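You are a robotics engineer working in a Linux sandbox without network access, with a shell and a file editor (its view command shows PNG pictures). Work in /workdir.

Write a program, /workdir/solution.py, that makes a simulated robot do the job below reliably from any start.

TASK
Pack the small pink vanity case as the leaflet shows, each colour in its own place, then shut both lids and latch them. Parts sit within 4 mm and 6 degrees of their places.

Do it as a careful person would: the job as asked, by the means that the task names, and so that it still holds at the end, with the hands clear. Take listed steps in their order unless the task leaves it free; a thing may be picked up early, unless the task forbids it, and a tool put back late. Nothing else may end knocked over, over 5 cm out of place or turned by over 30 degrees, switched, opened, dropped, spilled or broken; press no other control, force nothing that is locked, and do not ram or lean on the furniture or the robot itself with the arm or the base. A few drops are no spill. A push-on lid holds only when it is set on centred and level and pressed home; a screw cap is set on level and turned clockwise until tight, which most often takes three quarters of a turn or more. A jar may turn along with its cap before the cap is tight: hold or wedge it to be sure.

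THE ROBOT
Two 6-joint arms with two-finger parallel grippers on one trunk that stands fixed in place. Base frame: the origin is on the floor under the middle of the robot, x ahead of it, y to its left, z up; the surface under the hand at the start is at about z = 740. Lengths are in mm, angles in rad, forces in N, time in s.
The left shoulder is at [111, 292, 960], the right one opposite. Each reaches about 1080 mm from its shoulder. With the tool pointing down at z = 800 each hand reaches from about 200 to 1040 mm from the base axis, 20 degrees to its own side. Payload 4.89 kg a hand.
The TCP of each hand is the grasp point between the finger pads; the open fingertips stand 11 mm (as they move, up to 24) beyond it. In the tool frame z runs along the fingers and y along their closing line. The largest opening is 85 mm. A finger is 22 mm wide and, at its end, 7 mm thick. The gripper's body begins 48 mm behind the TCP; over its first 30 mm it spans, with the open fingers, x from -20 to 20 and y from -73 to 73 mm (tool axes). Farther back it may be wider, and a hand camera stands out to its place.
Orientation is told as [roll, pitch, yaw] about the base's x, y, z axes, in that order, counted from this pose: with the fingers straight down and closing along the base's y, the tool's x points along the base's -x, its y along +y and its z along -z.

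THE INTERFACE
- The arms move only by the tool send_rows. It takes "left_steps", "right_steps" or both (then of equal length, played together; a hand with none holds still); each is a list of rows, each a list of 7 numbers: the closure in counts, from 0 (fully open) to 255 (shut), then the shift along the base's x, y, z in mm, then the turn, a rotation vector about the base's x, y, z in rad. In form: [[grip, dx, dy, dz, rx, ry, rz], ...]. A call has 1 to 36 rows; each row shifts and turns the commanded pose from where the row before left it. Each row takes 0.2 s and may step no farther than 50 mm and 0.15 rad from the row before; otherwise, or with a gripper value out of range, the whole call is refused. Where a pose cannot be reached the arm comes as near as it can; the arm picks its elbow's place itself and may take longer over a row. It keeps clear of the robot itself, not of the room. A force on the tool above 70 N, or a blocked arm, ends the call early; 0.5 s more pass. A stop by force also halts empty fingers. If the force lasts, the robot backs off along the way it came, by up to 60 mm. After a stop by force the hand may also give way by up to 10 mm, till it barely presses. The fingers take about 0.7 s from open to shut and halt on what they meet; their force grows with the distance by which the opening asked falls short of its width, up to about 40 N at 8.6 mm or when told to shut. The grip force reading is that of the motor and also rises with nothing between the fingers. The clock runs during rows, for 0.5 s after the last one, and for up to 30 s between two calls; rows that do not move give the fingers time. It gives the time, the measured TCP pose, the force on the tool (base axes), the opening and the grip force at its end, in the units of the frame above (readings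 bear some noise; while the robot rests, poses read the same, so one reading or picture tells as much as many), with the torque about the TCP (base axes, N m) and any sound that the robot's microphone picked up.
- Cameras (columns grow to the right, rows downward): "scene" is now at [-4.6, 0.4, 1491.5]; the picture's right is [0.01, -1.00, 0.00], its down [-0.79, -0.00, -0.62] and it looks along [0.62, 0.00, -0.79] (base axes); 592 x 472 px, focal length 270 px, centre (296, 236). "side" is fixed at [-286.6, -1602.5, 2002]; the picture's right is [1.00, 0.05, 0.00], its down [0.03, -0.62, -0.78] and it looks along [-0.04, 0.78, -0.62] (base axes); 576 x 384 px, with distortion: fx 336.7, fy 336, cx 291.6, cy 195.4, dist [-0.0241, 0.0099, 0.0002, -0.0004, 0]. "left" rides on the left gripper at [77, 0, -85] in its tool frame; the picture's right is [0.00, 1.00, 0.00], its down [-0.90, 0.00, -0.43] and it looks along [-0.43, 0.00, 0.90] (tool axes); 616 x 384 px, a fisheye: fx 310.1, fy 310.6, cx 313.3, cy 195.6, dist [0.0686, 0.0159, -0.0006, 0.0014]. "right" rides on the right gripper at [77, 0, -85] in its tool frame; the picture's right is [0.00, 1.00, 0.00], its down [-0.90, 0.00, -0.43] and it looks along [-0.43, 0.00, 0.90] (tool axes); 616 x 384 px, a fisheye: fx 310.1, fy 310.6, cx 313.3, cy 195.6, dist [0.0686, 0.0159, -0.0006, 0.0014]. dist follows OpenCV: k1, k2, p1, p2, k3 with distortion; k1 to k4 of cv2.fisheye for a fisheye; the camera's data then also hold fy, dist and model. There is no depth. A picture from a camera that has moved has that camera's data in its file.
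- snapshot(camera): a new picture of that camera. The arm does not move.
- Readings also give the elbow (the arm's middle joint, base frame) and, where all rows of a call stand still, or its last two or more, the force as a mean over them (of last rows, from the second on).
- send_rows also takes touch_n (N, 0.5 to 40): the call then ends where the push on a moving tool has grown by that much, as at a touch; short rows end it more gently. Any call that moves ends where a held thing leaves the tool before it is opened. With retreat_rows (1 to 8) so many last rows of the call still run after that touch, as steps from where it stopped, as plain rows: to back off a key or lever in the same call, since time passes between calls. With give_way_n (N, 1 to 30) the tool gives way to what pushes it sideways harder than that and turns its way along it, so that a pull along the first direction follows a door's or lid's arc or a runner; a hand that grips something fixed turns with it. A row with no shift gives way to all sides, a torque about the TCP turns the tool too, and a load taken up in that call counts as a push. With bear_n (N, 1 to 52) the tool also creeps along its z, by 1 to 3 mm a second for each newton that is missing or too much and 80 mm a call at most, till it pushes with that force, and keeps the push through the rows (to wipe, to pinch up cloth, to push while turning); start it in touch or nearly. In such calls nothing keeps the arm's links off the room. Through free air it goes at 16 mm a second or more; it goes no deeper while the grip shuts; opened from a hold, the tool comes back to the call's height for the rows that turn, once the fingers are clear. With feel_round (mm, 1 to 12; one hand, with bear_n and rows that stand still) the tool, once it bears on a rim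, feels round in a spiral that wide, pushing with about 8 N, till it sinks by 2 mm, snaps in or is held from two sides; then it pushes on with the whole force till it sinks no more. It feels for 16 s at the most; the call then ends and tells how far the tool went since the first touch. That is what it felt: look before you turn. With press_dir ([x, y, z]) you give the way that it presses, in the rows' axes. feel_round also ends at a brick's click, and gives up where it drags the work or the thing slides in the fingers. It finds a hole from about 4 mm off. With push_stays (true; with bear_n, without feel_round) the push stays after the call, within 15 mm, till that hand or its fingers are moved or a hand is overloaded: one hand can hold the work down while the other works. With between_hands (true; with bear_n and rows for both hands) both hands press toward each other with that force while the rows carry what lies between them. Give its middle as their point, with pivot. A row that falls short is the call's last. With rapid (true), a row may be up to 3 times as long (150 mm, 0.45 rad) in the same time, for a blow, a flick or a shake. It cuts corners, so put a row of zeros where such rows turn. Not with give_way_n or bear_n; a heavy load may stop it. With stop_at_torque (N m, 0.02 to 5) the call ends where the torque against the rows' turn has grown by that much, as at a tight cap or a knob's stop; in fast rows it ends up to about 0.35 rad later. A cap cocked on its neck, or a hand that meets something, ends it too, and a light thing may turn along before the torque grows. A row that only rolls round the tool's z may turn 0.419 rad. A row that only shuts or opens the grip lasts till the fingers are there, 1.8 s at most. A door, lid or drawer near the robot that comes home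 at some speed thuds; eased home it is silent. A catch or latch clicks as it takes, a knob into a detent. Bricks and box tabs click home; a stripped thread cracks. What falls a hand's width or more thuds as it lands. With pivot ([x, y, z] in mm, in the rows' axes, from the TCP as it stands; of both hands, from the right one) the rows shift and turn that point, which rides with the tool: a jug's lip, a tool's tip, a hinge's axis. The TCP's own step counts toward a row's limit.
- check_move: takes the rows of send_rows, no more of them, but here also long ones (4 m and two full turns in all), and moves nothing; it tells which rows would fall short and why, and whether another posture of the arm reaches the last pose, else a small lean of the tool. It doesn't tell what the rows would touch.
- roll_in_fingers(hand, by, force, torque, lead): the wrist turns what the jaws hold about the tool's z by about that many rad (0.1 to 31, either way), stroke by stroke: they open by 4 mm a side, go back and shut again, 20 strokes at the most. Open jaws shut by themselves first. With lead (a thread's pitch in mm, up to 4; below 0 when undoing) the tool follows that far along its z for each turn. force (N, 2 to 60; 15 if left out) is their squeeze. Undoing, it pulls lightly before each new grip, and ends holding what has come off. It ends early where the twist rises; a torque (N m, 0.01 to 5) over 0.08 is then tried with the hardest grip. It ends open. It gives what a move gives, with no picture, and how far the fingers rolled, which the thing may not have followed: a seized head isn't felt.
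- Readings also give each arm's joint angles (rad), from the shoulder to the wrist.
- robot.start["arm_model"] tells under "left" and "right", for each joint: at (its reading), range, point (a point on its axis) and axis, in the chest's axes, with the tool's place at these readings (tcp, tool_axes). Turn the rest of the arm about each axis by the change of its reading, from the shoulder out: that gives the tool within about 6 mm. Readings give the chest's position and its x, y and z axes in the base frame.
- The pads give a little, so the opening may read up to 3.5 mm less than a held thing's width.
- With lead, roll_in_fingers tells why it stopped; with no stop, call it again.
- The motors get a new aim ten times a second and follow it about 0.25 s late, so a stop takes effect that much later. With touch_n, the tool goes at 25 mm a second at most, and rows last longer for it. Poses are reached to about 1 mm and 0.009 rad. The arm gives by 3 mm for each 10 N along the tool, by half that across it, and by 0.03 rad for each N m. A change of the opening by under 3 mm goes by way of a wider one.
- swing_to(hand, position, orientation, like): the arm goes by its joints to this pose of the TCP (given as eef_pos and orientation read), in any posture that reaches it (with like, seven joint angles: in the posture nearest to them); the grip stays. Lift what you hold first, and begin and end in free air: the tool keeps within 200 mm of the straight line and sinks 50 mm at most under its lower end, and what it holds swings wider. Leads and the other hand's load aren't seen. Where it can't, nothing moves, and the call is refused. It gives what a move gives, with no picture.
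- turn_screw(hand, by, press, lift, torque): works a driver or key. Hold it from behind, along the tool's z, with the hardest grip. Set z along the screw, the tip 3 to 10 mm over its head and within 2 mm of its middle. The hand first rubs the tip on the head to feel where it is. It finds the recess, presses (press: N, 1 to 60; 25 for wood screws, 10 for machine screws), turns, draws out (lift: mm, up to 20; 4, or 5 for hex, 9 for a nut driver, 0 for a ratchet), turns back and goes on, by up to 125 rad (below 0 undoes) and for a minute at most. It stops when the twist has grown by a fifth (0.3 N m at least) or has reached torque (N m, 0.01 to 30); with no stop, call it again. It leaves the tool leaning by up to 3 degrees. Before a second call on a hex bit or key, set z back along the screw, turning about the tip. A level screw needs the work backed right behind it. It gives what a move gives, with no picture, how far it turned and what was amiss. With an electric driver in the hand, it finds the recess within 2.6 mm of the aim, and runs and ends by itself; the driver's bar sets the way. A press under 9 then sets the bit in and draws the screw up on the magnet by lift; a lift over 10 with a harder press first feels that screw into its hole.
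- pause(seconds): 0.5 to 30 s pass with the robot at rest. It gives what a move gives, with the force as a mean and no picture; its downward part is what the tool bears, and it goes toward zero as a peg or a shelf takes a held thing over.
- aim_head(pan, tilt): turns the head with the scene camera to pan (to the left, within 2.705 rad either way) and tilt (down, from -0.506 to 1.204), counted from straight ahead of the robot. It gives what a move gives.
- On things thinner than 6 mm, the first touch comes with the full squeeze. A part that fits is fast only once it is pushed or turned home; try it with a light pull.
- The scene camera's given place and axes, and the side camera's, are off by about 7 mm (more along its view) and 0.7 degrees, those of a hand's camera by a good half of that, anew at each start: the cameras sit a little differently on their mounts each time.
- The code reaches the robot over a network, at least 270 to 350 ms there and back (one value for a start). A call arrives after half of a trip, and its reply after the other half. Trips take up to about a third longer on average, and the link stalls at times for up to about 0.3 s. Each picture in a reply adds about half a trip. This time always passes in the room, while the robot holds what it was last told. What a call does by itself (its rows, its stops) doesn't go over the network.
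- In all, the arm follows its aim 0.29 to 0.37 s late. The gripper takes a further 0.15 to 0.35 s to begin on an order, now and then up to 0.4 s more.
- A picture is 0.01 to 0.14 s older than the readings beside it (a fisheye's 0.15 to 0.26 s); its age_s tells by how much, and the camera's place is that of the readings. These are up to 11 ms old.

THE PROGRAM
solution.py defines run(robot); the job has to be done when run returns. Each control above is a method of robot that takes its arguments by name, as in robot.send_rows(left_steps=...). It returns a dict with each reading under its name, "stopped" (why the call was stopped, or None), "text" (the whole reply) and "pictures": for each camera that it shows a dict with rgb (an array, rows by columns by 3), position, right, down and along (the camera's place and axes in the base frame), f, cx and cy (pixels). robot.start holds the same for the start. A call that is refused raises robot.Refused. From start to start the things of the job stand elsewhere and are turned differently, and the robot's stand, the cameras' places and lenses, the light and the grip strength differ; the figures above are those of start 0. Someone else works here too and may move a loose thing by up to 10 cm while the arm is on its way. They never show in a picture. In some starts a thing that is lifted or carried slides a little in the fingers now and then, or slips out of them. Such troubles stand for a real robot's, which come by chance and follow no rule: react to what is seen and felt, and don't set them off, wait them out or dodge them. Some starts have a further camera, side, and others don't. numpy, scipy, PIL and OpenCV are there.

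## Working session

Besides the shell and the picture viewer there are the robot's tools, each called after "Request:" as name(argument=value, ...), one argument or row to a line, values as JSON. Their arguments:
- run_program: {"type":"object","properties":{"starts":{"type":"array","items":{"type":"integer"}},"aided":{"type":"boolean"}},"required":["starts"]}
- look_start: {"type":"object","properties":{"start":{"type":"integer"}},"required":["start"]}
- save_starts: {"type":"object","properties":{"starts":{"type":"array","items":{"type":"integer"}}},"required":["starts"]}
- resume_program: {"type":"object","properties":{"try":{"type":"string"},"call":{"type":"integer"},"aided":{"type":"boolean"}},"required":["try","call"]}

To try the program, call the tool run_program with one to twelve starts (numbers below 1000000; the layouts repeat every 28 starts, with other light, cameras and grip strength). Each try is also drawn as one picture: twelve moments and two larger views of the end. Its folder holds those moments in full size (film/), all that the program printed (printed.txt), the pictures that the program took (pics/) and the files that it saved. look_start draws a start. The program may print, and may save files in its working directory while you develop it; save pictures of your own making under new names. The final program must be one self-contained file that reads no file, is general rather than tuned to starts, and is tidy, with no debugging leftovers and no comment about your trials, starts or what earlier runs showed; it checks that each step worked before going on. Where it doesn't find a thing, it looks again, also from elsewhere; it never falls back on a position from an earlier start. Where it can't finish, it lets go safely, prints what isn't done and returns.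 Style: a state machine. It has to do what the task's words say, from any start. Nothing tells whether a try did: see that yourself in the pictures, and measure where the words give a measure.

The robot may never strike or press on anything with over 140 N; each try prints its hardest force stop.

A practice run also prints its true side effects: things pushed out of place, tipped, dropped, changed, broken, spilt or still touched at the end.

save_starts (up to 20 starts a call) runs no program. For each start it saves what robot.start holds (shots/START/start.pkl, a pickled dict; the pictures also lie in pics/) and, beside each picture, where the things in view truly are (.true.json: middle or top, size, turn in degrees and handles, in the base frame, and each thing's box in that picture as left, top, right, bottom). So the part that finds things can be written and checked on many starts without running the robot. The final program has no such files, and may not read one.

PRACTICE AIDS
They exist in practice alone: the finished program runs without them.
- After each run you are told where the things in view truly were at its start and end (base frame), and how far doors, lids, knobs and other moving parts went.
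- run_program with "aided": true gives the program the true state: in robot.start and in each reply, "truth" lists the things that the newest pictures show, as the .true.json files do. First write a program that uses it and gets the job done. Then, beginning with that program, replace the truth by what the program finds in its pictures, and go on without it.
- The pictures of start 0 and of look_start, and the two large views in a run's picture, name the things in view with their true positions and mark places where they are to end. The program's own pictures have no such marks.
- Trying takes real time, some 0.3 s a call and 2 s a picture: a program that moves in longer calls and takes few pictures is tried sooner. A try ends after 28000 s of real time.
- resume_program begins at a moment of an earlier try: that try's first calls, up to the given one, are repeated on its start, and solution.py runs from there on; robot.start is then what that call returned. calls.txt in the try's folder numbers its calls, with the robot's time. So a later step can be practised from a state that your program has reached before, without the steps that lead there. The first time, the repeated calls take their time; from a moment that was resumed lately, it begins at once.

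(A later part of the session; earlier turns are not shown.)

```bash
cd /workdir && sed -n 1420,1745p solution.py
```

```text
        hand, thing = self.hand, self.thing
        if not self.may_try((thing.step, "room"), 12):
            return self.give_up
        gaps = {other: Room(other.solids(), 0).clearance(thing.frame.out(thing.surface), 90)
                for other in self.loose() if other.frame and other is not thing}
        near = sorted((other for other in gaps if gaps[other] < 90), key=gaps.get)
        hemmed_in = near and self.plan_pick(thing, *near)
        if not hemmed_in and self.shove():
            return self.search
        if not hemmed_in and self.under_lid(thing) and not self.lid_raised():
            return self.swing_lid
        for other in sorted(near, key=lambda other: not self.plan_pick(thing, other)):
            self.grasp = plan_pick(hand, other, self.solids(other), UPRIGHT)
            if self.grasp:
                self.thing = other
                return self.approach
        return self.search if hemmed_in and self.shove() or self.may_try((thing, "stuck"), 3) else self.give_up

    def swing_lid(self):
        """Stands the working hand's lid up, to get at what is under it, or lays it wide open again."""
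        hand, side, opening = self.hand, self.hand.outward, self.lid_raised()
        if opening:
            path = [lid_opener(side, angle) for angle in span(RAISED - 0.25, OPEN - 0.02, 0.1)]
        else:
            path = [lid_pusher(side, OPEN, 46)] + [lid_pusher(side, angle) for angle in span(OPEN - 0.15, RAISED, 0.1)]
        clear = np.array([0, 0, 55] if opening else [0, 45 * side, 10])
        hand.grip(wait=False)
        if not self.travel(path[0].shifted(clear)):
            hand.move(*path, step=5, touch_n=10)
        swung = hand.tool.is_near(path[-1], 10, 0.2)
        hand.move(hand.aim.shifted(clear), step=15)
        if not swung:
            return self.swing_lid if self.may_try("swing", 2) else self.give_up
        self.lid_angles[side] = OPEN if opening else RAISED
        return self.choose if opening else self.search

    def shove(self):
        """Pushes the thing along the table with shut fingers. Tells whether there was a way to."""
        hand, thing = self.hand, self.thing
        plan = not over_case(thing) and plan_shove(hand, thing, self.solids(thing))
        if plan:
            first, last = plan
            above, back = hover(first)
            hand.grip(wait=False)
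            if not self.travel(above) and hand.can_go(back, first, last):
                if not hand.move(back, first, step=5, touch_n=5):
                    hand.move(last, step=5, touch_n=15)
                hand.move(*hover(hand.aim.shifted(-5 * unit(last.origin - first.origin)))[::-1], step=15)
        return bool(plan)

    def approach(self):
        """Goes over the thing, makes sure that it is still there, and brings the fingers down round it."""
        hand, thing, tool = self.hand, self.thing, self.grasp.tool
        if not self.may_try(thing, 10):
            return self.give_up
        above, back = hover(tool)
        hand.grip(self.grasp.opening, wait=False)
        if self.travel(above) or not hand.can_go(back, tool, tool.shifted(self.grasp.away), tool):
            return self.choose
        view = hand.look()
        score, frame = settle(thing, [view], [thing.frame], self.blockers(thing), 0)
        found_there_again = self.doubted and self.doubted.is_near(thing.frame, 3, math.pi)
        if not (found_there_again or score > 0.24 and thing.same_place(thing.frame, frame)):
            self.doubted = thing.frame
            return self.search
        self.doubted = None
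        if hand.move(back, tool, step=5, touch_n=5):
            if not hand.tool.is_near(tool, 5, 0.05):
                hand.move(back, above, step=15)
                return self.search
            hand.move(hand.aim.shifted(1.5 * Z), step=3)
        return self.lift

    def lift(self):
        hand, thing, tool = self.hand, self.thing, self.grasp.tool
        flat = thing.kind == "divider" and self.grasp.width > thing.width
        if flat:
            # It is so thin that the fingertips have to close right on the table, which they feel for.
            hand.grip(self.grasp.width + 6)
            hand.move(tool.shifted(9 * tool.axes[:, 2]), step=0.8, touch_n=4)
            hand.move(hand.aim.shifted(-1.0 * tool.axes[:, 2]), step=1)
        hand.grip()
        if not self.holding():
            hand.grip(self.grasp.opening)
            hand.move(*hover(tool)[::-1], step=15)
            return self.search
        self.hold(between_pads(tool.inverse() @ thing.frame, hand.tool.inverse() @ thing.frame))
        self.tries["seat"] = self.tries["offset"] = self.tries["measure"] = 0
        away = tool.shifted(3 * Z + self.grasp.away)
        up = hand.lifted(away, TRAVEL_FLOOR + 12)
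        if hand.move(tool.shifted(3 * Z), away, up, step=20):
            hand.move(away.shifted(Z * max(0, hand.aim.origin[2] - away.origin[2])), up, step=20)
        if not self.holding():
            return self.recover
        return self.hand_over if flat else self.carry

    def hand_over(self):
        """Passes a divider that is held by its edges to the other hand, which takes it by its faces."""
        giver, taker, thing = self.hand, self.watcher(), self.thing
        stopped = self.travel(Frame(HAND_OVER, turn(-giver.outward * math.pi / 4 * X) @ DOWN))
        if not self.holding():
            return self.recover
        if stopped or not self.may_try("hand over", 4):
            return self.give_up
        held = holds(thing)[0][1]
        pinch = min(tool_frames(thing, giver.tool @ self.held, held), key=lambda tool: tool.axes[0, 0])
        back = pinch.shifted(-70 * pinch.axes[:, 2])
        taker.grip(30, wait=False)
        if not (taker.move(back.shifted(-40 * pinch.axes[:, 2]), back) or taker.move(pinch, step=5, touch_n=5)):
            taker.grip()
            taker.ease_off()
        if not taker.holds(thing.width):
            taker.grip(30)
            taker.move(back, step=15)
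            return self.hand_over
        giver.grip(75)
        giver.move(giver.aim.shifted(-80 * giver.aim.axes[:, 2]), step=15)
        self.hold(None)
        self.work_with(taker)
        self.hold(held)
        self.grasp, thing.frame = self.grasp._replace(width=thing.width), thing.place
        return self.carry

    def carry(self):
        """Brings the thing over its place, or a spare place, or if neither can be reached over where it was."""
        hand, thing = self.hand, self.thing
        room = Room(self.solids(thing), TABLE)
        self.target, self.goal = thing.frame, thing.frame @ self.held.inverse()
        straight_in = thing in self.due() and not self.lid_raised() and self.tries["seat"] < len(OFFSETS[thing.kind])
        for stage in (IN_CASE, UPRIGHT, ON_ITS_SIDE)[not straight_in:]:
            plan = plan_set_down(hand, thing, self.held, room, stage, goals_for(hand, thing, room, stage))
            if plan:
                self.goal = plan[1]
                self.target = thing.place if stage == IN_CASE else self.goal @ self.held
                break
        stopped = self.travel(self.on_show(hand.lifted(self.goal, RIM + 22)))
        if not self.holding():
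            return self.recover
        if stopped or not hand.can_go(self.goal):
            return self.carry if self.may_try((thing, "carry"), 6) else self.give_up
        return self.measure

    def on_show(self, tool):
        """That frame, turned so that the watching camera doesn't see the pads edge-on."""
        middle = (tool @ self.held).origin
        x, y, _ = self.watcher().tool.out(CAMERA.origin) - middle
        off = wrap(math.atan2(y, x) - math.atan2(tool.axes[1, 1], tool.axes[0, 1]), math.pi)
        turned = tool.spun(middle, off - np.clip(off, -0.7, 0.7))
        below_tray = self.target is self.thing.place and not LAYER[self.thing.kind]
        return turned if below_tray and self.hand.reaches(turned) else tool

    def measure(self):
        """Sees with both hands' cameras how the thing sits in the fingers."""
        hand, thing, tool = self.hand, self.thing, self.hand.tool
        views = [hand.look(), self.watcher().look()]
        held = fit_hold(thing, views, tool, self.held, self.blockers(thing) + hand.fingers(),
                        0.015 if self.tries["seat"] and thing.kind == "tube" else 0.05)
        slid = not held.is_near(self.held, 6, 0.03)
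        self.hold(held)
        if slid and self.may_try("measure", 5):
            self.tries["offset"] = 0
            return self.carry
        self.goal = min(tool_frames(thing, self.target, held) or [self.goal],
                        key=lambda goal: np.linalg.norm(goal.axes - self.goal.axes))
        if thing.kind == "box":
            # Held off its middle, a box tips as it is let go, and ends a little nearer to the fingers.
            self.goal = self.goal.shifted((self.target.origin - self.goal.out(13 * Z)) * (0.075, 0.075, 0))
        return self.enter

    def entry(self):
        """The tool's frame from which the thing is lowered by touch."""
        return self.goal.shifted(Z * (ENTRY[self.thing.kind] if self.target is self.thing.place else 24))

    def enter(self):
        """Goes down to just above the place. A divider goes askew through the rim, which is hardly wider."""
        hand, entry = self.hand, self.entry()
        path = [entry.shifted(Z * (hand.aim.origin - entry.origin)[2]), entry]
        askew = self.thing.kind == "divider" and self.target is self.thing.place
        stopped = hand.move(*(tool.spun(self.target.origin, ASKEW * askew) for tool in path), step=15, touch_n=12)
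        if not self.holding():
            return self.recover
        if stopped:
            return self.carry if self.may_try((self.thing, "carry"), 6) else self.give_up
        return self.seat

    def seat(self):
        """Lowers the thing till it touches. Where that is too high up, the next try is a little to one side."""
        hand, thing, in_case = self.hand, self.thing, self.target is self.thing.place
        offsets, foot = OFFSETS[thing.kind], self.held.out(-thing.half[2] * Z)
        offset = offsets[self.tries["offset"] % len(offsets)]
        entry, goal = self.entry().shifted(offset), self.goal.shifted(offset)
        if not hand.aim.is_near(entry, 0.1, 1e-3):
            hand.move(entry, step=4)
        hand.trim(entry, foot)
        hand.ease_off()
        hand.move(hand.aim.shifted(goal.origin - entry.origin - 6 * Z), step=2.5, touch_n=TOUCH[thing.kind])
        if not self.holding():
            return self.recover
        if (hand.tool.out(foot) - goal.out(foot))[2] < (7 if in_case else 14):
            return self.release
        hand.move(hand.aim.shifted(Z * max(5, (entry.origin - hand.aim.origin)[2])), step=10)
        self.tries["offset"] += 1
        if not self.may_try("seat", len(offsets) + 6):
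            return self.give_up
        return self.seat if in_case and not LAYER[thing.kind] and self.tries["seat"] % 4 != 2 else self.carry

    def release(self):
        hand, thing = self.hand, self.thing
        thing.frame, thing.packed, self.inspected = self.target, self.target is thing.place, False
        self.hold(None)
        if thing.packed and thing.kind == "box":
            # Only the fingers' thin ends fit between the box and the tray's wall.
            thick = min(solid.corners()[:, 2].min() for solid in hand.fingers()[2:])
            hand.move(hand.aim.shifted(Z * max(0.5, TRAY_RIM + 2.5 - thick)), step=2.5)
        hand.grip(self.grasp.width + thing.slack)
        hand.move(hand.aim.shifted(30 * Z), step=8)
        hand.move(hand.lifted(hand.aim.shifted(30 * Z), RIM + 50))
        return self.check if thing.packed else self.choose

    def check(self):
        """One look at the thing just packed. In doubt, and to see that the tray lies level, a closer inspection."""
        thing = self.thing
        self.hand.grip(70)
        return self.choose if thing.kind != "tray" and self.sits(thing, [self.hand.look()])[0] else self.inspect

    def sits(self, thing, views):
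        """Whether the pictures show the thing in its place, and its frame in them."""
        blockers = self.blockers(thing)
        perched = (6, 0.1, 0.1) if thing.kind == "tray" else (0.02, 1e-3, 1e-3)
        frame = thing.refine(views, thing.place, blockers, (10, 10, *perched, 0.2), reaches=(6, 6, 4, 3, 2))
        if thing.kind == "box":
            in_place = frame.is_near(thing.place, min(2.3 + 0.4 * self.tries[thing], 3.9), 0.08)
        elif thing.kind == "tray":
            in_place = frame.is_near(thing.place, 4.5, 0.035)
        else:
            in_place = thing.same_place(thing.place, frame)
        return in_place and thing.match(views, frame, blockers)[0][0] > 0.3, frame

    def inspect(self):
        """Looks from several sides at all that is packed and not covered. What is amiss is packed anew."""
        self.work_with(self.left)
        views = self.look_from(CASE_VIEWS, lenient=True)
        packed = [thing for thing in self.things if thing.packed]
        for thing in (thing for thing in packed if LAYER[thing.kind] == LAYER[packed[-1].kind]):
            thing.packed, frame = self.sits(thing, views)
            if not thing.packed:
                thing.score, frame = settle(thing, views, [thing.place, frame], self.blockers(thing), 14)
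                thing.frame = frame if thing.score > 0.4 else None
            elif thing.kind == "tray":
                # The tray has some play in the case, and the boxes' places have to suit both.
                halfway = Frame.level(*frame.origin[:2] / 2, 0, (frame.yaw - thing.place.yaw) / 2)
                for other in self.due():
                    other.place = halfway @ other.place
        self.inspected = True
        return self.choose

    def recover(self):
        """After the thing has left the fingers."""
        print(f"The {self.thing.name} slipped out of the fingers and is looked for again.")
        self.hold(None)
        self.hand.move(self.hand.lifted(self.hand.aim, TRAVEL_FLOOR + 12), step=15)
        self.inspected = False
        return self.search

    # ---- closing the case

    def shut_lid(self):
        """Pushes the lid over along its arc, eases it home, and feels that it lies level."""
        name = self.to_close[0]
        side = LIDS[name]
        self.work_with(self.left if side > 0 else self.right)
        hand, start = self.hand, lid_pusher(side, OPEN, 46)
        hand.grip(wait=False)
        if self.travel(start.shifted((0, 45 * side, 10))):
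            return self.shut_lid if self.may_try(name, 2) else self.give_up
        if not hand.move(start, *(lid_pusher(side, angle) for angle in span(OPEN - 0.15, 0.3, 0.1)), step=8):
            if not hand.move(*(lid_pusher(side, angle) for angle in (0.2, 0.1, 0.05)), step=1.5, touch_n=8):
                hand.move(lid_pusher(side, 0, 30), step=0.4, touch_n=5)
        shut = abs(hand.tool.origin[2] - lid_pusher(side, 0).origin[2]) < 2.5
        hand.move(hand.aim.shifted(Z * max(20, 1000 - hand.aim.origin[2])))
        if not shut:
            return self.shut_lid if self.may_try(name, 2) else self.give_up
        self.to_close.remove(name)
        self.lid_angles[side] = 0
        return self.shut_lid if self.to_close[0] in LIDS else self.latch

    def latch(self):
        """Tips the latch over onto the other lid and presses it till it clicks and lies flat."""
        hand, name = self.hand, self.to_close[0]
        start, over, down, home = (tool_at((LATCHES[name], y, LATCHED + rise), 0, QUARTER)
                                   for y, rise in ((-80, 24), (-10, 24), (14, 7), (14, -7)))
        hand.move(start.shifted(60 * Z), start.shifted(15 * Z))
        hand.move(start, over, down, step=5)
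        heard = hand.reply["text"]
        pressed = hand.move(home, step=1, touch_n=10 + 6 * self.tries[name]) or hand.force[2] > 6
        clicked = "heard: click" in heard + hand.reply["text"]
        flat = abs(hand.tool.origin[2] - LATCHED) < 3.5
        hand.move(hand.aim.shifted(85 * Z))
        if not (flat and (clicked or pressed and self.tries[name])):
            return self.latch if self.may_try(name, 3) else self.give_up
        self.to_close.remove(name)
        return self.latch if self.to_close else self.clear_away

    # ---- ending

    def give_up(self):
        """Sets down what the hand holds, gently, where it was taken from."""
        hand = self.hand
        if self.held and self.holding():
            goal = self.thing.frame @ self.held.inverse()
            self.travel(hand.lifted(goal, TRAVEL_FLOOR + 12))
            hand.move(goal.shifted(-6 * Z), step=4, touch_n=6)
            hand.grip(self.grasp.width + self.thing.slack)
        self.hold(None)
        hand.move(hand.lifted(hand.aim, TRAVEL_FLOOR + 12), step=15)
        return self.clear_away

    def clear_away(self):
        self.aim_camera(WATCH_VIEW)


def run(robot):
    Packer(robot).run()
```

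Request:
run_program(
  starts=[155,156,157,158,159,160,161,162,163,164,165,166],
)

```text
start 155: the program ran to its end; ended at 896 s after 481 calls; force stops 0; side effects: none; picture: runs/049_start155/film.png
truly, at the start (base frame, mm): case divider middle [646.0, -367.0, 776.0], turned -90.0 degrees; case divider middle [684.0, -367.0, 776.0], turned -90.0 degrees; matte lip colour middle [438.0, 470.0, 776.0], turned -19.0 degrees; matte lip colour middle [391.0, 466.0, 776.0], turned -2.0 degrees; matte lip colour middle [342.0, 408.0, 776.0], turned -162.0 degrees; matte lip colour middle [577.0, 182.0, 782.0], turned 79.0 degrees; nail lacquer middle [553.0, 334.0, 782.0], turned -147.0 degrees; nail lacquer middle [616.0, 354.0, 782.0], turned 18.0 degrees; nail lacquer middle [462.0, 519.0, 754.0], turned 35.0 degrees; skin tint middle [739.0, 444.0, 776.0], turned -107.0 degrees; skin tint middle [516.0, 449.0, 757.0], turned 170.0 degrees; small lift-out tray middle [488.0, -367.0, 766.0], turned -90.0 degrees; wispy lash box middle [836.0, 331.0, 750.0], turned 70.0 degrees; cotton pad box middle [643.0, 296.0, 756.0], turned -90.0 degrees; brow palette middle [715.0, 220.0, 755.0], turned -100.0 degrees; hoop earring box middle [488.0, 284.0, 756.0], turned -175.0 degrees
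truly, at the end (base frame, mm): case divider middle [573.0, -45.0, 781.0], turned 90.0 degrees; case divider middle [493.0, -45.0, 781.0], turned 90.0 degrees; matte lip colour middle [614.0, 19.0, 787.0], turned 41.0 degrees; matte lip colour middle [614.0, -24.0, 787.0], turned -31.0 degrees; matte lip colour middle [615.0, -66.0, 787.0], turned 168.0 degrees; nail lacquer middle [533.0, -45.0, 787.0], turned 18.0 degrees; nail lacquer middle [532.0, -101.0, 787.0], turned 74.0 degrees; skin tint middle [452.0, -4.0, 787.0], turned -122.0 degrees; skin tint middle [451.0, -85.0, 787.0], turned 1.0 degrees; small lift-out tray middle [533.0, -44.0, 849.0], turned -90.0 degrees; wispy lash box middle [589.0, -2.0, 842.0], turned 91.0 degrees; cotton pad box middle [475.0, -87.0, 842.0], turned -90.0 degrees; brow palette middle [475.0, -2.0, 842.0], turned -90.0 degrees; hoop earring box middle [590.0, -86.0, 842.0], turned -90.0 degrees; vanity case plain lid middle [533.0, 13.0, 870.0], turned to -0.0 degrees (shut 0.0, open 135.0); vanity case handle lid middle [533.0, -101.0, 871.0], turned to -0.0 degrees (shut 0.0, open 135.0)
truly, parts that move: vanity case plain lid turns from 0 (shut) to 135 (open) degrees: -0 at the start, -0 to -0 on the way, -0 at the end; vanity case handle lid turns from 0 (shut) to 135 (open) degrees: -0 at the start, -0 to -0 on the way, -0 at the end
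The case is packed, shut and latched.

start 156: the program ran to its end; ended at 923 s after 510 calls; force stops 0; side effects: none; picture: runs/049_start156/film.png
truly, at the start (base frame, mm): case divider middle [596.0, -317.0, 776.0], turned -90.0 degrees; case divider middle [634.0, -317.0, 776.0], turned -90.0 degrees; matte lip colour middle [619.0, 242.0, 782.0], turned 58.0 degrees; matte lip colour middle [512.0, 347.0, 782.0], turned -5.0 degrees; matte lip colour middle [638.0, 401.0, 782.0], turned 129.0 degrees; matte lip colour middle [300.0, 357.0, 776.0], turned 83.0 degrees; nail lacquer middle [389.0, 333.0, 782.0], turned -124.0 degrees; nail lacquer middle [398.0, 543.0, 776.0], turned -97.0 degrees; nail lacquer middle [315.0, 506.0, 776.0], turned 9.0 degrees; skin tint middle [797.0, 445.0, 776.0], turned -104.0 degrees; skin tint middle [409.0, 236.0, 782.0], turned 142.0 degrees; small lift-out tray middle [430.0, -381.0, 766.0], turned 7.0 degrees; wispy lash box middle [567.0, 474.0, 754.0], turned -64.0 degrees; cotton pad box middle [593.0, 346.0, 756.0], turned -90.0 degrees; brow palette middle [812.0, 232.0, 750.0], turned 90.0 degrees; hoop earring box middle [510.0, 236.0, 756.0], turned -76.0 degrees
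truly, at the end (base frame, mm): case divider middle [523.0, 5.0, 781.0], turned 90.0 degrees; case divider middle [443.0, 4.0, 781.0], turned 90.0 degrees; matte lip colour middle [565.0, 69.0, 787.0], turned -63.0 degrees; matte lip colour middle [564.0, 26.0, 787.0], turned -20.0 degrees; matte lip colour middle [565.0, -15.0, 787.0], turned 114.0 degrees; nail lacquer middle [484.0, 62.0, 787.0], turned -48.0 degrees; nail lacquer middle [484.0, 5.0, 787.0], turned -141.0 degrees; nail lacquer middle [484.0, -52.0, 787.0], turned -110.0 degrees; skin tint middle [402.0, 45.0, 787.0], turned -119.0 degrees; small lift-out tray middle [483.0, 6.0, 849.0], turned 90.0 degrees; wispy lash box middle [541.0, 48.0, 842.0], turned -90.0 degrees; cotton pad box middle [425.0, -38.0, 842.0], turned -90.0 degrees; brow palette middle [426.0, 48.0, 842.0], turned 90.0 degrees; hoop earring box middle [540.0, -36.0, 842.0], turned -90.0 degrees; vanity case plain lid middle [483.0, 63.0, 870.0], turned to -0.0 degrees (shut 0.0, open 135.0); vanity case handle lid middle [483.0, -51.0, 871.0], turned to -0.0 degrees (shut 0.0, open 135.0)
truly, parts that move: vanity case plain lid turns from 0 (shut) to 135 (open) degrees: -0 at the start, -0 to -0 on the way, -0 at the end; vanity case handle lid turns from 0 (shut) to 135 (open) degrees: -0 at the start, -0 to -0 on the way, -0 at the end
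The case is packed, shut and latched.

start 157: the program ran to its end; ended at 1024 s after 550 calls; force stops 0; side effects: none; picture: runs/049_start157/film.png
truly, at the start (base frame, mm): case divider middle [546.0, -367.0, 776.0], turned -90.0 degrees; case divider middle [584.0, -367.0, 776.0], turned -90.0 degrees; matte lip colour middle [482.0, 474.0, 776.0], turned -99.0 degrees; matte lip colour middle [387.0, 347.0, 782.0], turned 134.0 degrees; matte lip colour middle [309.0, 448.0, 751.0], turned 174.0 degrees; matte lip colour middle [646.0, 224.0, 751.0], turned -90.0 degrees; nail lacquer middle [246.0, 217.0, 776.0], turned 44.0 degrees; nail lacquer middle [420.0, 470.0, 776.0], turned 157.0 degrees; nail lacquer middle [399.0, 287.0, 782.0], turned 103.0 degrees; skin tint middle [633.0, 314.0, 776.0], turned -170.0 degrees; skin tint middle [290.0, 97.0, 782.0], turned 2.0 degrees; small lift-out tray middle [395.0, -404.0, 766.0], turned -98.0 degrees; wispy lash box middle [595.0, 431.0, 754.0], turned 38.0 degrees; cotton pad box middle [513.0, 322.0, 756.0], turned 103.0 degrees; brow palette middle [457.0, 197.0, 756.0], turned -173.0 degrees; hoop earring box middle [365.0, 174.0, 756.0], turned 75.0 degrees
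truly, at the end (base frame, mm): case divider middle [473.0, -45.0, 781.0], turned 90.0 degrees; case divider middle [393.0, -46.0, 781.0], turned 90.0 degrees; matte lip colour middle [514.0, 18.0, 787.0], turned -39.0 degrees; matte lip colour middle [515.0, -25.0, 787.0], turned 122.0 degrees; skin tint middle [352.0, -84.0, 787.0], turned -148.0 degrees; small lift-out tray middle [434.0, -45.0, 849.0], turned 90.0 degrees; wispy lash box middle [490.0, -2.0, 842.0], turned 90.0 degrees; cotton pad box middle [375.0, -87.0, 842.0], turned 90.0 degrees; brow palette middle [376.0, -2.0, 842.0], turned -90.0 degrees; hoop earring box middle [491.0, -87.0, 842.0], turned 90.0 degrees; vanity case plain lid middle [433.0, 13.0, 870.0], turned to -0.0 degrees (shut 0.0, open 135.0); vanity case handle lid middle [433.0, -101.0, 871.0], turned to -0.0 degrees (shut 0.0, open 135.0); vanity case front latch middle [358.0, -41.0, 887.0], turned to -0.0 degrees (shut 0.0, open 120.0); vanity case rear latch middle [508.0, -41.0, 887.0], turned to -0.0 degrees (shut 0.0, open 120.0); small vanity case middle [433.0, -45.0, 794.0], turned -90.0 degrees; cream work board middle [433.0, -45.0, 748.0], turned -90.0 degrees
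truly, parts that move: vanity case plain lid turns from 0 (shut) to 135 (open) degrees: -0 at the start, -0 to -0 on the way, -0 at the end; vanity case handle lid turns from 0 (shut) to 135 (open) degrees: -0 at the start, -0 to -0 on the way, -0 at the end; vanity case front latch turns from 0 (shut) to 120 (open) degrees: -0 at the start, -0 to -0 on the way, -0 at the end; vanity case rear latch turns from 0 (shut) to 120 (open) degrees: -0 at the start, -0 to -0 on the way, -0 at the end
The case is packed, shut and latched.

start 158: the program ran to its end; ended at 1038 s after 545 calls; force stops 0; side effects: none; picture: runs/049_start158/film.png
truly, at the start (base frame, mm): case divider middle [696.0, -367.0, 776.0], turned -90.0 degrees; case divider middle [734.0, -367.0, 776.0], turned -90.0 degrees; matte lip colour middle [402.0, 301.0, 776.0], turned -106.0 degrees; matte lip colour middle [436.0, 89.0, 782.0], turned 148.0 degrees; matte lip colour middle [597.0, 289.0, 782.0], turned -88.0 degrees; matte lip colour middle [665.0, 192.0, 782.0], turned 99.0 degrees; nail lacquer middle [398.0, 234.0, 776.0], turned 156.0 degrees; nail lacquer middle [617.0, 469.0, 776.0], turned 48.0 degrees; nail lacquer middle [588.0, 160.0, 782.0], turned 13.0 degrees; skin tint middle [545.0, 469.0, 776.0], turned 48.0 degrees; skin tint middle [455.0, 314.0, 782.0], turned 70.0 degrees; small lift-out tray middle [513.0, -391.0, 766.0], turned 23.0 degrees; wispy lash box middle [753.0, 418.0, 755.0], turned 175.0 degrees; cotton pad box middle [693.0, 296.0, 756.0], turned -90.0 degrees; brow palette middle [848.0, 254.0, 750.0], turned -100.0 degrees; hoop earring box middle [534.0, 286.0, 756.0], turned -82.0 degrees
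truly, at the end (base frame, mm): case divider middle [543.0, -46.0, 781.0], turned 90.0 degrees; case divider middle [623.0, -44.0, 781.0], turned 90.0 degrees; matte lip colour middle [664.0, 18.0, 787.0], turned -12.0 degrees; matte lip colour middle [664.0, -24.0, 787.0], turned 147.0 degrees; nail lacquer middle [583.0, 12.0, 787.0], turned -100.0 degrees; nail lacquer middle [582.0, -45.0, 787.0], turned 33.0 degrees; skin tint middle [503.0, -5.0, 787.0], turned 33.0 degrees; skin tint middle [502.0, -84.0, 787.0], turned 71.0 degrees; small lift-out tray middle [582.0, -45.0, 849.0], turned 90.0 degrees; wispy lash box middle [638.0, -2.0, 842.0], turned 90.0 degrees; cotton pad box middle [525.0, -87.0, 842.0], turned -90.0 degrees; brow palette middle [523.0, -2.0, 842.0], turned -90.0 degrees; hoop earring box middle [640.0, -86.0, 842.0], turned -89.0 degrees; vanity case handle lid middle [583.0, -101.0, 871.0], turned to -0.0 degrees (shut 0.0, open 135.0); vanity case plain lid middle [583.0, 13.0, 870.0], turned to -0.0 degrees (shut 0.0, open 135.0); vanity case front latch middle [508.0, -41.0, 887.0], turned to 0.0 degrees (shut 0.0, open 120.0)
truly, parts that move: vanity case plain lid turns from 0 (shut) to 135 (open) degrees: 135 at the start, -0 to 135 on the way, -0 at the end; vanity case handle lid turns from 0 (shut) to 135 (open) degrees: 135 at the start, -0 to 135 on the way, -0 at the end; vanity case front latch turns from 0 (shut) to 120 (open) degrees: 120 at the start, -0 to 120 on the way, 0 at the end; vanity case rear latch turns from 0 (shut) to 120 (open) degrees: 120 at the start, -0 to 120 on the way, -0 at the end
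The tray slipped out of the fingers and is looked for again.
The lilac box slipped out of the fingers and is looked for again.
The case is packed, shut and latched.

start 159: the program ran to its end; ended at 975 s after 482 calls; force stops 0; side effects: none; picture: runs/049_start159/film.png
truly, at the start (base frame, mm): case divider middle [596.0, -417.0, 776.0], turned -90.0 degrees; case divider middle [634.0, -417.0, 776.0], turned -90.0 degrees; matte lip colour middle [295.0, 222.0, 776.0], turned 38.0 degrees; matte lip colour middle [579.0, 291.0, 782.0], turned -134.0 degrees; matte lip colour middle [315.0, -78.0, 782.0], turned 160.0 degrees; matte lip colour middle [336.0, 399.0, 751.0], turned 180.0 degrees; nail lacquer middle [417.0, 402.0, 776.0], turned -105.0 degrees; nail lacquer middle [765.0, 342.0, 776.0], turned 130.0 degrees; nail lacquer middle [719.0, 298.0, 754.0], turned -82.0 degrees; skin tint middle [325.0, 47.0, 782.0], turned -51.0 degrees; skin tint middle [465.0, 264.0, 782.0], turned -174.0 degrees; small lift-out tray middle [432.0, -508.0, 766.0], turned 86.0 degrees; wispy lash box middle [549.0, 381.0, 754.0], turned 42.0 degrees; cotton pad box middle [712.0, 203.0, 750.0], turned -170.0 degrees; brow palette middle [593.0, 169.0, 756.0], turned -90.0 degrees; hoop earring box middle [405.0, 180.0, 756.0], turned 90.0 degrees
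truly, at the end (base frame, mm): case divider middle [523.0, -94.0, 781.0], turned 90.0 degrees; case divider middle [443.0, -94.0, 781.0], turned 90.0 degrees; matte lip colour middle [563.0, -31.0, 787.0], turned -66.0 degrees; matte lip colour middle [564.0, -74.0, 787.0], turned -133.0 degrees; matte lip colour middle [565.0, -158.0, 787.0], turned 15.0 degrees; nail lacquer middle [484.0, -38.0, 787.0], turned -30.0 degrees; nail lacquer middle [484.0, -95.0, 787.0], turned 131.0 degrees; nail lacquer middle [484.0, -150.0, 787.0], turned -44.0 degrees; skin tint middle [402.0, -135.0, 787.0], turned -173.0 degrees; small lift-out tray middle [482.0, -93.0, 849.0], turned -90.0 degrees; wispy lash box middle [540.0, -51.0, 842.0], turned 90.0 degrees; cotton pad box middle [426.0, -137.0, 842.0], turned -90.0 degrees; brow palette middle [425.0, -51.0, 842.0], turned 90.0 degrees; hoop earring box middle [541.0, -136.0, 842.0], turned 91.0 degrees; vanity case plain lid middle [483.0, -37.0, 870.0], turned to -0.0 degrees (shut 0.0, open 135.0); vanity case handle lid middle [483.0, -150.0, 871.0], turned to -0.0 degrees (shut 0.0, open 135.0)
truly, parts that move: vanity case plain lid turns from 0 (shut) to 135 (open) degrees: -0 at the start, -0 to -0 on the way, -0 at the end; vanity case handle lid turns from 0 (shut) to 135 (open) degrees: -0 at the start, -0 to -0 on the way, -0 at the end
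The case is packed, shut and latched.

start 160: the program ran to its end; ended at 861 s after 454 calls; force stops 0; side effects: none; picture: runs/049_start160/film.png
truly, at the start (base frame, mm): case divider middle [746.0, -367.0, 776.0], turned -90.0 degrees; case divider middle [784.0, -367.0, 776.0], turned -90.0 degrees; matte lip colour middle [450.0, 281.0, 776.0], turned -153.0 degrees; matte lip colour middle [673.0, 473.0, 776.0], turned -166.0 degrees; matte lip colour middle [740.0, 195.0, 782.0], turned 157.0 degrees; matte lip colour middle [616.0, 309.0, 782.0], turned -148.0 degrees; nail lacquer middle [791.0, 66.0, 782.0], turned 29.0 degrees; nail lacquer middle [881.0, 298.0, 776.0], turned 68.0 degrees; nail lacquer middle [553.0, 196.0, 782.0], turned 34.0 degrees; skin tint middle [554.0, 497.0, 776.0], turned -25.0 degrees; skin tint middle [671.0, 375.0, 782.0], turned -130.0 degrees; small lift-out tray middle [593.0, -413.0, 766.0], turned -7.0 degrees; wispy lash box middle [486.0, 375.0, 756.0], turned -151.0 degrees; cotton pad box middle [800.0, 272.0, 756.0], turned -169.0 degrees; brow palette middle [653.0, 206.0, 756.0], turned 50.0 degrees; hoop earring box middle [479.0, 109.0, 756.0], turned 180.0 degrees
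truly, at the end (base frame, mm): case divider middle [673.0, -44.0, 781.0], turned 90.0 degrees; case divider middle [593.0, -45.0, 781.0], turned 90.0 degrees; matte lip colour middle [714.0, 17.0, 787.0], turned -63.0 degrees; matte lip colour middle [715.0, -25.0, 787.0], turned 179.0 degrees; matte lip colour middle [715.0, -67.0, 787.0], turned -113.0 degrees; matte lip colour middle [713.0, -107.0, 787.0], turned 123.0 degrees; nail lacquer middle [632.0, 11.0, 787.0], turned 119.0 degrees; nail lacquer middle [634.0, -46.0, 787.0], turned 68.0 degrees; skin tint middle [552.0, -5.0, 787.0], turned -55.0 degrees; skin tint middle [551.0, -85.0, 787.0], turned -146.0 degrees; small lift-out tray middle [633.0, -44.0, 849.0], turned 90.0 degrees; wispy lash box middle [691.0, -3.0, 842.0], turned -90.0 degrees; cotton pad box middle [576.0, -88.0, 842.0], turned -90.0 degrees; brow palette middle [575.0, -2.0, 842.0], turned 90.0 degrees; hoop earring box middle [691.0, -87.0, 842.0], turned -90.0 degrees; vanity case plain lid middle [633.0, 13.0, 870.0], turned to -0.0 degrees (shut 0.0, open 135.0)
truly, parts that move: vanity case plain lid turns from 0 (shut) to 135 (open) degrees: -0 at the start, -0 to -0 on the way, -0 at the end
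The case is packed, shut and latched.

start 161: the program ran to its end; ended at 950 s after 516 calls; force stops 0; side effects: none; picture: runs/049_start161/film.png
truly, at the start (base frame, mm): case divider middle [646.0, -467.0, 776.0], turned -90.0 degrees; case divider middle [684.0, -467.0, 776.0], turned -90.0 degrees; matte lip colour middle [433.0, 303.0, 782.0], turned 28.0 degrees; matte lip colour middle [472.0, 346.0, 776.0], turned -176.0 degrees; matte lip colour middle [433.0, 129.0, 782.0], turned -88.0 degrees; matte lip colour middle [372.0, -50.0, 782.0], turned 48.0 degrees; nail lacquer middle [778.0, 342.0, 776.0], turned 65.0 degrees; nail lacquer middle [496.0, 409.0, 776.0], turned -139.0 degrees; nail lacquer middle [488.0, 197.0, 782.0], turned 129.0 degrees; skin tint middle [359.0, 350.0, 776.0], turned -147.0 degrees; skin tint middle [579.0, 258.0, 782.0], turned -94.0 degrees; small lift-out tray middle [516.0, -450.0, 766.0], turned -176.0 degrees; wispy lash box middle [521.0, 95.0, 756.0], turned -92.0 degrees; cotton pad box middle [643.0, 196.0, 756.0], turned -90.0 degrees; brow palette middle [643.0, 119.0, 756.0], turned -90.0 degrees; hoop earring box middle [809.0, 175.0, 750.0], turned -55.0 degrees
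truly, at the end (base frame, mm): case divider middle [573.0, -144.0, 781.0], turned 90.0 degrees; case divider middle [493.0, -145.0, 781.0], turned 90.0 degrees; matte lip colour middle [613.0, -81.0, 787.0], turned 121.0 degrees; matte lip colour middle [614.0, -124.0, 787.0], turned 169.0 degrees; matte lip colour middle [614.0, -167.0, 787.0], turned -76.0 degrees; matte lip colour middle [613.0, -209.0, 787.0], turned -42.0 degrees; nail lacquer middle [533.0, -89.0, 787.0], turned 155.0 degrees; nail lacquer middle [533.0, -144.0, 787.0], turned -158.0 degrees; skin tint middle [452.0, -105.0, 787.0], turned -178.0 degrees; skin tint middle [451.0, -185.0, 787.0], turned -94.0 degrees; small lift-out tray middle [533.0, -145.0, 849.0], turned -90.0 degrees; wispy lash box middle [591.0, -103.0, 842.0], turned -90.0 degrees; cotton pad box middle [475.0, -188.0, 842.0], turned -90.0 degrees; brow palette middle [474.0, -102.0, 842.0], turned -90.0 degrees; hoop earring box middle [589.0, -187.0, 842.0], turned -90.0 degrees; vanity case handle lid middle [533.0, -201.0, 871.0], turned to -0.0 degrees (shut 0.0, open 135.0)
truly, parts that move: vanity case handle lid turns from 0 (shut) to 135 (open) degrees: -0 at the start, -0 to -0 on the way, -0 at the end
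The case is packed, shut and latched.

start 162: the program ran to its end; ended at 935 s after 485 calls; force stops 0; side effects: none; picture: runs/049_start162/film.png
truly, at the start (base frame, mm): case divider middle [696.0, -267.0, 776.0], turned -90.0 degrees; case divider middle [734.0, -267.0, 776.0], turned -90.0 degrees; matte lip colour middle [415.0, 122.0, 782.0], turned 3.0 degrees; matte lip colour middle [452.0, 296.0, 782.0], turned -91.0 degrees; matte lip colour middle [621.0, 445.0, 782.0], turned -100.0 degrees; matte lip colour middle [503.0, 592.0, 776.0], turned -131.0 degrees; nail lacquer middle [800.0, 367.0, 776.0], turned 170.0 degrees; nail lacquer middle [382.0, 179.0, 776.0], turned -119.0 degrees; nail lacquer middle [432.0, 440.0, 782.0], turned 103.0 degrees; skin tint middle [453.0, 368.0, 782.0], turned 29.0 degrees; skin tint middle [439.0, 568.0, 776.0], turned 30.0 degrees; small lift-out tray middle [541.0, -316.0, 766.0], turned 162.0 degrees; wispy lash box middle [738.0, 502.0, 756.0], turned -121.0 degrees; cotton pad box middle [693.0, 396.0, 756.0], turned -90.0 degrees; brow palette middle [683.0, 285.0, 756.0], turned 15.0 degrees; hoop earring box middle [569.0, 290.0, 756.0], turned 95.0 degrees
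truly, at the end (base frame, mm): case divider middle [623.0, 56.0, 781.0], turned -90.0 degrees; case divider middle [542.0, 57.0, 781.0], turned -90.0 degrees; matte lip colour middle [664.0, 118.0, 787.0], turned 93.0 degrees; matte lip colour middle [664.0, 77.0, 787.0], turned -46.0 degrees; matte lip colour middle [663.0, -7.0, 787.0], turned 95.0 degrees; nail lacquer middle [583.0, 56.0, 787.0], turned -104.0 degrees; nail lacquer middle [582.0, -2.0, 787.0], turned -17.0 degrees; skin tint middle [503.0, 95.0, 787.0], turned 14.0 degrees; small lift-out tray middle [583.0, 56.0, 849.0], turned -90.0 degrees; wispy lash box middle [642.0, 97.0, 842.0], turned -90.0 degrees; cotton pad box middle [526.0, 15.0, 842.0], turned -90.0 degrees; brow palette middle [528.0, 99.0, 842.0], turned 90.0 degrees; hoop earring box middle [640.0, 15.0, 842.0], turned 90.0 degrees; vanity case plain lid middle [583.0, 113.0, 870.0], turned to -0.0 degrees (shut 0.0, open 135.0); vanity case handle lid middle [583.0, 0.0, 871.0], turned to -0.0 degrees (shut 0.0, open 135.0); vanity case front latch middle [508.0, 60.0, 887.0], turned to 0.0 degrees (shut 0.0, open 120.0)
truly, parts that move: vanity case plain lid turns from 0 (shut) to 135 (open) degrees: -0 at the start, -0 to -0 on the way, -0 at the end; vanity case handle lid turns from 0 (shut) to 135 (open) degrees: -0 at the start, -0 to -0 on the way, -0 at the end; vanity case front latch turns from 0 (shut) to 120 (open) degrees: 0 at the start, 0 to 0 on the way, 0 at the end
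The case is packed, shut and latched.

start 163: the program ran to its end; ended at 889 s after 475 calls; force stops 0; side effects: none; picture: runs/049_start163/film.png
truly, at the start (base frame, mm): case divider middle [546.0, -367.0, 776.0], turned -90.0 degrees; case divider middle [584.0, -367.0, 776.0], turned -90.0 degrees; matte lip colour middle [319.0, 468.0, 776.0], turned 136.0 degrees; matte lip colour middle [353.0, 185.0, 782.0], turned 2.0 degrees; matte lip colour middle [473.0, 364.0, 782.0], turned 175.0 degrees; matte lip colour middle [549.0, 352.0, 782.0], turned -131.0 degrees; nail lacquer middle [460.0, 458.0, 776.0], turned -39.0 degrees; nail lacquer middle [268.0, 152.0, 782.0], turned -59.0 degrees; nail lacquer middle [585.0, 151.0, 782.0], turned 148.0 degrees; skin tint middle [573.0, 445.0, 776.0], turned -176.0 degrees; skin tint middle [392.0, 474.0, 776.0], turned -64.0 degrees; small lift-out tray middle [381.0, -446.0, 766.0], turned -76.0 degrees; wispy lash box middle [647.0, 319.0, 753.0], turned 91.0 degrees; cotton pad box middle [543.0, 296.0, 756.0], turned -90.0 degrees; brow palette middle [543.0, 219.0, 756.0], turned -90.0 degrees; hoop earring box middle [426.0, 258.0, 756.0], turned 126.0 degrees
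truly, at the end (base frame, mm): case divider middle [473.0, -44.0, 781.0], turned 90.0 degrees; case divider middle [393.0, -45.0, 781.0], turned 90.0 degrees; matte lip colour middle [514.0, 18.0, 787.0], turned -29.0 degrees; matte lip colour middle [513.0, -65.0, 787.0], turned 166.0 degrees; matte lip colour middle [513.0, -108.0, 787.0], turned 124.0 degrees; nail lacquer middle [434.0, 12.0, 787.0], turned 21.0 degrees; nail lacquer middle [433.0, -100.0, 787.0], turned -137.0 degrees; skin tint middle [352.0, -5.0, 787.0], turned 166.0 degrees; skin tint middle [352.0, -85.0, 787.0], turned -93.0 degrees; small lift-out tray middle [433.0, -45.0, 849.0], turned 90.0 degrees; wispy lash box middle [490.0, -1.0, 842.0], turned 90.0 degrees; cotton pad box middle [375.0, -87.0, 842.0], turned -90.0 degrees; brow palette middle [375.0, -2.0, 842.0], turned -90.0 degrees; hoop earring box middle [491.0, -86.0, 842.0], turned 90.0 degrees; vanity case plain lid middle [433.0, 13.0, 870.0], turned to -0.0 degrees (shut 0.0, open 135.0); vanity case handle lid middle [433.0, -101.0, 871.0], turned to -0.0 degrees (shut 0.0, open 135.0)
truly, parts that move: vanity case plain lid turns from 0 (shut) to 135 (open) degrees: -0 at the start, -0 to -0 on the way, -0 at the end; vanity case handle lid turns from 0 (shut) to 135 (open) degrees: -0 at the start, -0 to -0 on the way, -0 at the end
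The cream skin tint slipped out of the fingers and is looked for again.
The case is packed, shut and latched.

start 164: the program ran to its end; ended at 979 s after 486 calls; force stops 0; side effects: none; picture: runs/049_start164/film.png
truly, at the start (base frame, mm): case divider middle [746.0, -367.0, 776.0], turned -90.0 degrees; case divider middle [784.0, -367.0, 776.0], turned -90.0 degrees; matte lip colour middle [452.0, 294.0, 776.0], turned 40.0 degrees; matte lip colour middle [446.0, 204.0, 776.0], turned 124.0 degrees; matte lip colour middle [444.0, 11.0, 776.0], turned 175.0 degrees; matte lip colour middle [512.0, 483.0, 776.0], turned 20.0 degrees; nail lacquer middle [836.0, 218.0, 776.0], turned 177.0 degrees; nail lacquer middle [646.0, 446.0, 776.0], turned -84.0 degrees; nail lacquer middle [730.0, 162.0, 782.0], turned 75.0 degrees; skin tint middle [553.0, 475.0, 758.0], turned -13.0 degrees; skin tint middle [801.0, 365.0, 782.0], turned -140.0 degrees; small lift-out tray middle [582.0, -454.0, 766.0], turned -92.0 degrees; wispy lash box middle [756.0, 471.0, 750.0], turned 11.0 degrees; cotton pad box middle [743.0, 296.0, 756.0], turned -90.0 degrees; brow palette middle [483.0, 117.0, 756.0], turned 176.0 degrees; hoop earring box middle [600.0, 195.0, 756.0], turned -124.0 degrees
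truly, at the end (base frame, mm): case divider middle [673.0, -45.0, 781.0], turned 90.0 degrees; case divider middle [593.0, -45.0, 781.0], turned 90.0 degrees; matte lip colour middle [714.0, 19.0, 787.0], turned 127.0 degrees; matte lip colour middle [714.0, -24.0, 787.0], turned 139.0 degrees; matte lip colour middle [715.0, -108.0, 787.0], turned -101.0 degrees; nail lacquer middle [633.0, 11.0, 787.0], turned -98.0 degrees; nail lacquer middle [634.0, -44.0, 787.0], turned -100.0 degrees; skin tint middle [551.0, -5.0, 787.0], turned -15.0 degrees; skin tint middle [553.0, -86.0, 787.0], turned -140.0 degrees; small lift-out tray middle [632.0, -44.0, 849.0], turned 90.0 degrees; wispy lash box middle [690.0, -3.0, 842.0], turned -90.0 degrees; cotton pad box middle [575.0, -87.0, 842.0], turned -90.0 degrees; brow palette middle [575.0, -2.0, 842.0], turned -90.0 degrees; hoop earring box middle [689.0, -88.0, 842.0], turned -90.0 degrees; vanity case plain lid middle [633.0, 13.0, 870.0], turned to -0.0 degrees (shut 0.0, open 135.0); vanity case handle lid middle [633.0, -101.0, 871.0], turned to -0.0 degrees (shut 0.0, open 135.0)
truly, parts that move: vanity case plain lid turns from 0 (shut) to 135 (open) degrees: -0 at the start, -0 to -0 on the way, -0 at the end; vanity case handle lid turns from 0 (shut) to 135 (open) degrees: -0 at the start, -0 to -0 on the way, -0 at the end
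The case is packed, shut and latched.

start 165: the program ran to its end; ended at 1098 s after 598 calls; force stops 0; side effects: none; picture: runs/049_start165/film.png
truly, at the start (base frame, mm): case divider middle [596.0, -267.0, 776.0], turned -90.0 degrees; case divider middle [634.0, -267.0, 776.0], turned -90.0 degrees; matte lip colour middle [295.0, 305.0, 776.0], turned 99.0 degrees; matte lip colour middle [321.0, 565.0, 776.0], turned 63.0 degrees; matte lip colour middle [331.0, 92.0, 782.0], turned 89.0 degrees; matte lip colour middle [520.0, 574.0, 776.0], turned -125.0 degrees; nail lacquer middle [405.0, 496.0, 782.0], turned 2.0 degrees; nail lacquer middle [337.0, 215.0, 782.0], turned -62.0 degrees; nail lacquer middle [642.0, 263.0, 782.0], turned -134.0 degrees; skin tint middle [445.0, 558.0, 776.0], turned 128.0 degrees; skin tint middle [631.0, 321.0, 782.0], turned 92.0 degrees; small lift-out tray middle [434.0, -360.0, 766.0], turned 117.0 degrees; wispy lash box middle [617.0, 518.0, 755.0], turned 174.0 degrees; cotton pad box middle [544.0, 450.0, 756.0], turned 1.0 degrees; brow palette middle [638.0, 393.0, 756.0], turned -88.0 degrees; hoop earring box middle [483.0, 321.0, 756.0], turned -90.0 degrees
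truly, at the end (base frame, mm): case divider middle [523.0, 55.0, 781.0], turned -90.0 degrees; case divider middle [443.0, 56.0, 781.0], turned -90.0 degrees; matte lip colour middle [563.0, 119.0, 787.0], turned -51.0 degrees; matte lip colour middle [563.0, 77.0, 787.0], turned 4.0 degrees; matte lip colour middle [563.0, 35.0, 787.0], turned 81.0 degrees; matte lip colour middle [563.0, -7.0, 787.0], turned 115.0 degrees; nail lacquer middle [482.0, 112.0, 787.0], turned 63.0 degrees; nail lacquer middle [482.0, 56.0, 787.0], turned -77.0 degrees; nail lacquer middle [482.0, 0.0, 787.0], turned -60.0 degrees; skin tint middle [401.0, 95.0, 787.0], turned 83.0 degrees; skin tint middle [401.0, 17.0, 787.0], turned 75.0 degrees; small lift-out tray middle [483.0, 56.0, 849.0], turned -90.0 degrees; wispy lash box middle [540.0, 99.0, 842.0], turned 90.0 degrees; cotton pad box middle [427.0, 13.0, 842.0], turned -90.0 degrees; brow palette middle [424.0, 100.0, 842.0], turned -89.0 degrees; hoop earring box middle [541.0, 15.0, 842.0], turned -90.0 degrees
The purple lip colour slipped out of the fingers and is looked for again.
The brown skin tint slipped out of the fingers and is looked for again.
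The case is packed, shut and latched.

start 166: the program ran to its end; ended at 994 s after 594 calls; force stops 0; side effects: none; picture: runs/049_start166/film.png
truly, at the start (base frame, mm): case divider middle [596.0, -367.0, 776.0], turned -90.0 degrees; case divider middle [634.0, -367.0, 776.0], turned -90.0 degrees; matte lip colour middle [506.0, 479.0, 776.0], turned -100.0 degrees; matte lip colour middle [354.0, 226.0, 782.0], turned 18.0 degrees; matte lip colour middle [384.0, 171.0, 782.0], turned -62.0 degrees; matte lip colour middle [406.0, 444.0, 776.0], turned 139.0 degrees; nail lacquer middle [321.0, 470.0, 776.0], turned -15.0 degrees; nail lacquer middle [476.0, 232.0, 782.0], turned 95.0 degrees; nail lacquer middle [710.0, 272.0, 776.0], turned -25.0 degrees; skin tint middle [635.0, 103.0, 782.0], turned 175.0 degrees; skin tint middle [327.0, 116.0, 782.0], turned 44.0 degrees; small lift-out tray middle [451.0, -408.0, 766.0], turned -178.0 degrees; wispy lash box middle [719.0, 407.0, 750.0], turned -135.0 degrees; cotton pad box middle [593.0, 296.0, 756.0], turned -90.0 degrees; brow palette middle [580.0, 178.0, 756.0], turned 90.0 degrees; hoop earring box middle [489.0, 379.0, 756.0], turned -19.0 degrees
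truly, at the end (base frame, mm): case divider middle [523.0, -45.0, 781.0], turned 90.0 degrees; case divider middle [443.0, -45.0, 781.0], turned 90.0 degrees; matte lip colour middle [565.0, 17.0, 787.0], turned -40.0 degrees; matte lip colour middle [564.0, -24.0, 787.0], turned 47.0 degrees; matte lip colour middle [563.0, -108.0, 787.0], turned 19.0 degrees; nail lacquer middle [482.0, 11.0, 787.0], turned -97.0 degrees; nail lacquer middle [483.0, -101.0, 787.0], turned -115.0 degrees; skin tint middle [402.0, -84.0, 787.0], turned -140.0 degrees; small lift-out tray middle [484.0, -44.0, 849.0], turned -90.0 degrees; wispy lash box middle [543.0, 7.0, 842.0], turned -92.0 degrees; cotton pad box middle [427.0, -87.0, 842.0], turned -90.0 degrees; brow palette middle [580.0, 178.0, 756.0], turned 90.0 degrees; hoop earring box middle [540.0, -86.0, 842.0], turned -90.0 degrees; vanity case front latch middle [408.0, -231.0, 841.0], turned to 120.0 degrees (shut 0.0, open 120.0); vanity case plain lid middle [483.0, 99.0, 853.0], turned to 135.0 degrees (shut 0.0, open 135.0); vanity case handle lid middle [483.0, -190.0, 853.0], turned to 135.0 degrees (shut 0.0, open 135.0)
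truly, parts that move: vanity case plain lid turns from 0 (shut) to 135 (open) degrees: 135 at the start, 135 to 135 on the way, 135 at the end; vanity case handle lid turns from 0 (shut) to 135 (open) degrees: 135 at the start, 135 to 135 on the way, 135 at the end; vanity case rear latch turns from 0 (shut) to 120 (open) degrees: 120 at the start, 120 to 120 on the way, 120 at the end; vanity case front latch turns from 0 (shut) to 120 (open) degrees: 120 at the start, 120 to 120 on the way, 120 at the end
The cream skin tint slipped out of the fingers and is looked for again.
The tray slipped out of the fingers and is looked for again.
The green box slipped out of the fingers and is looked for again.
Not done: green box, lilac box, left lid, right lid, back latch, front latch
```

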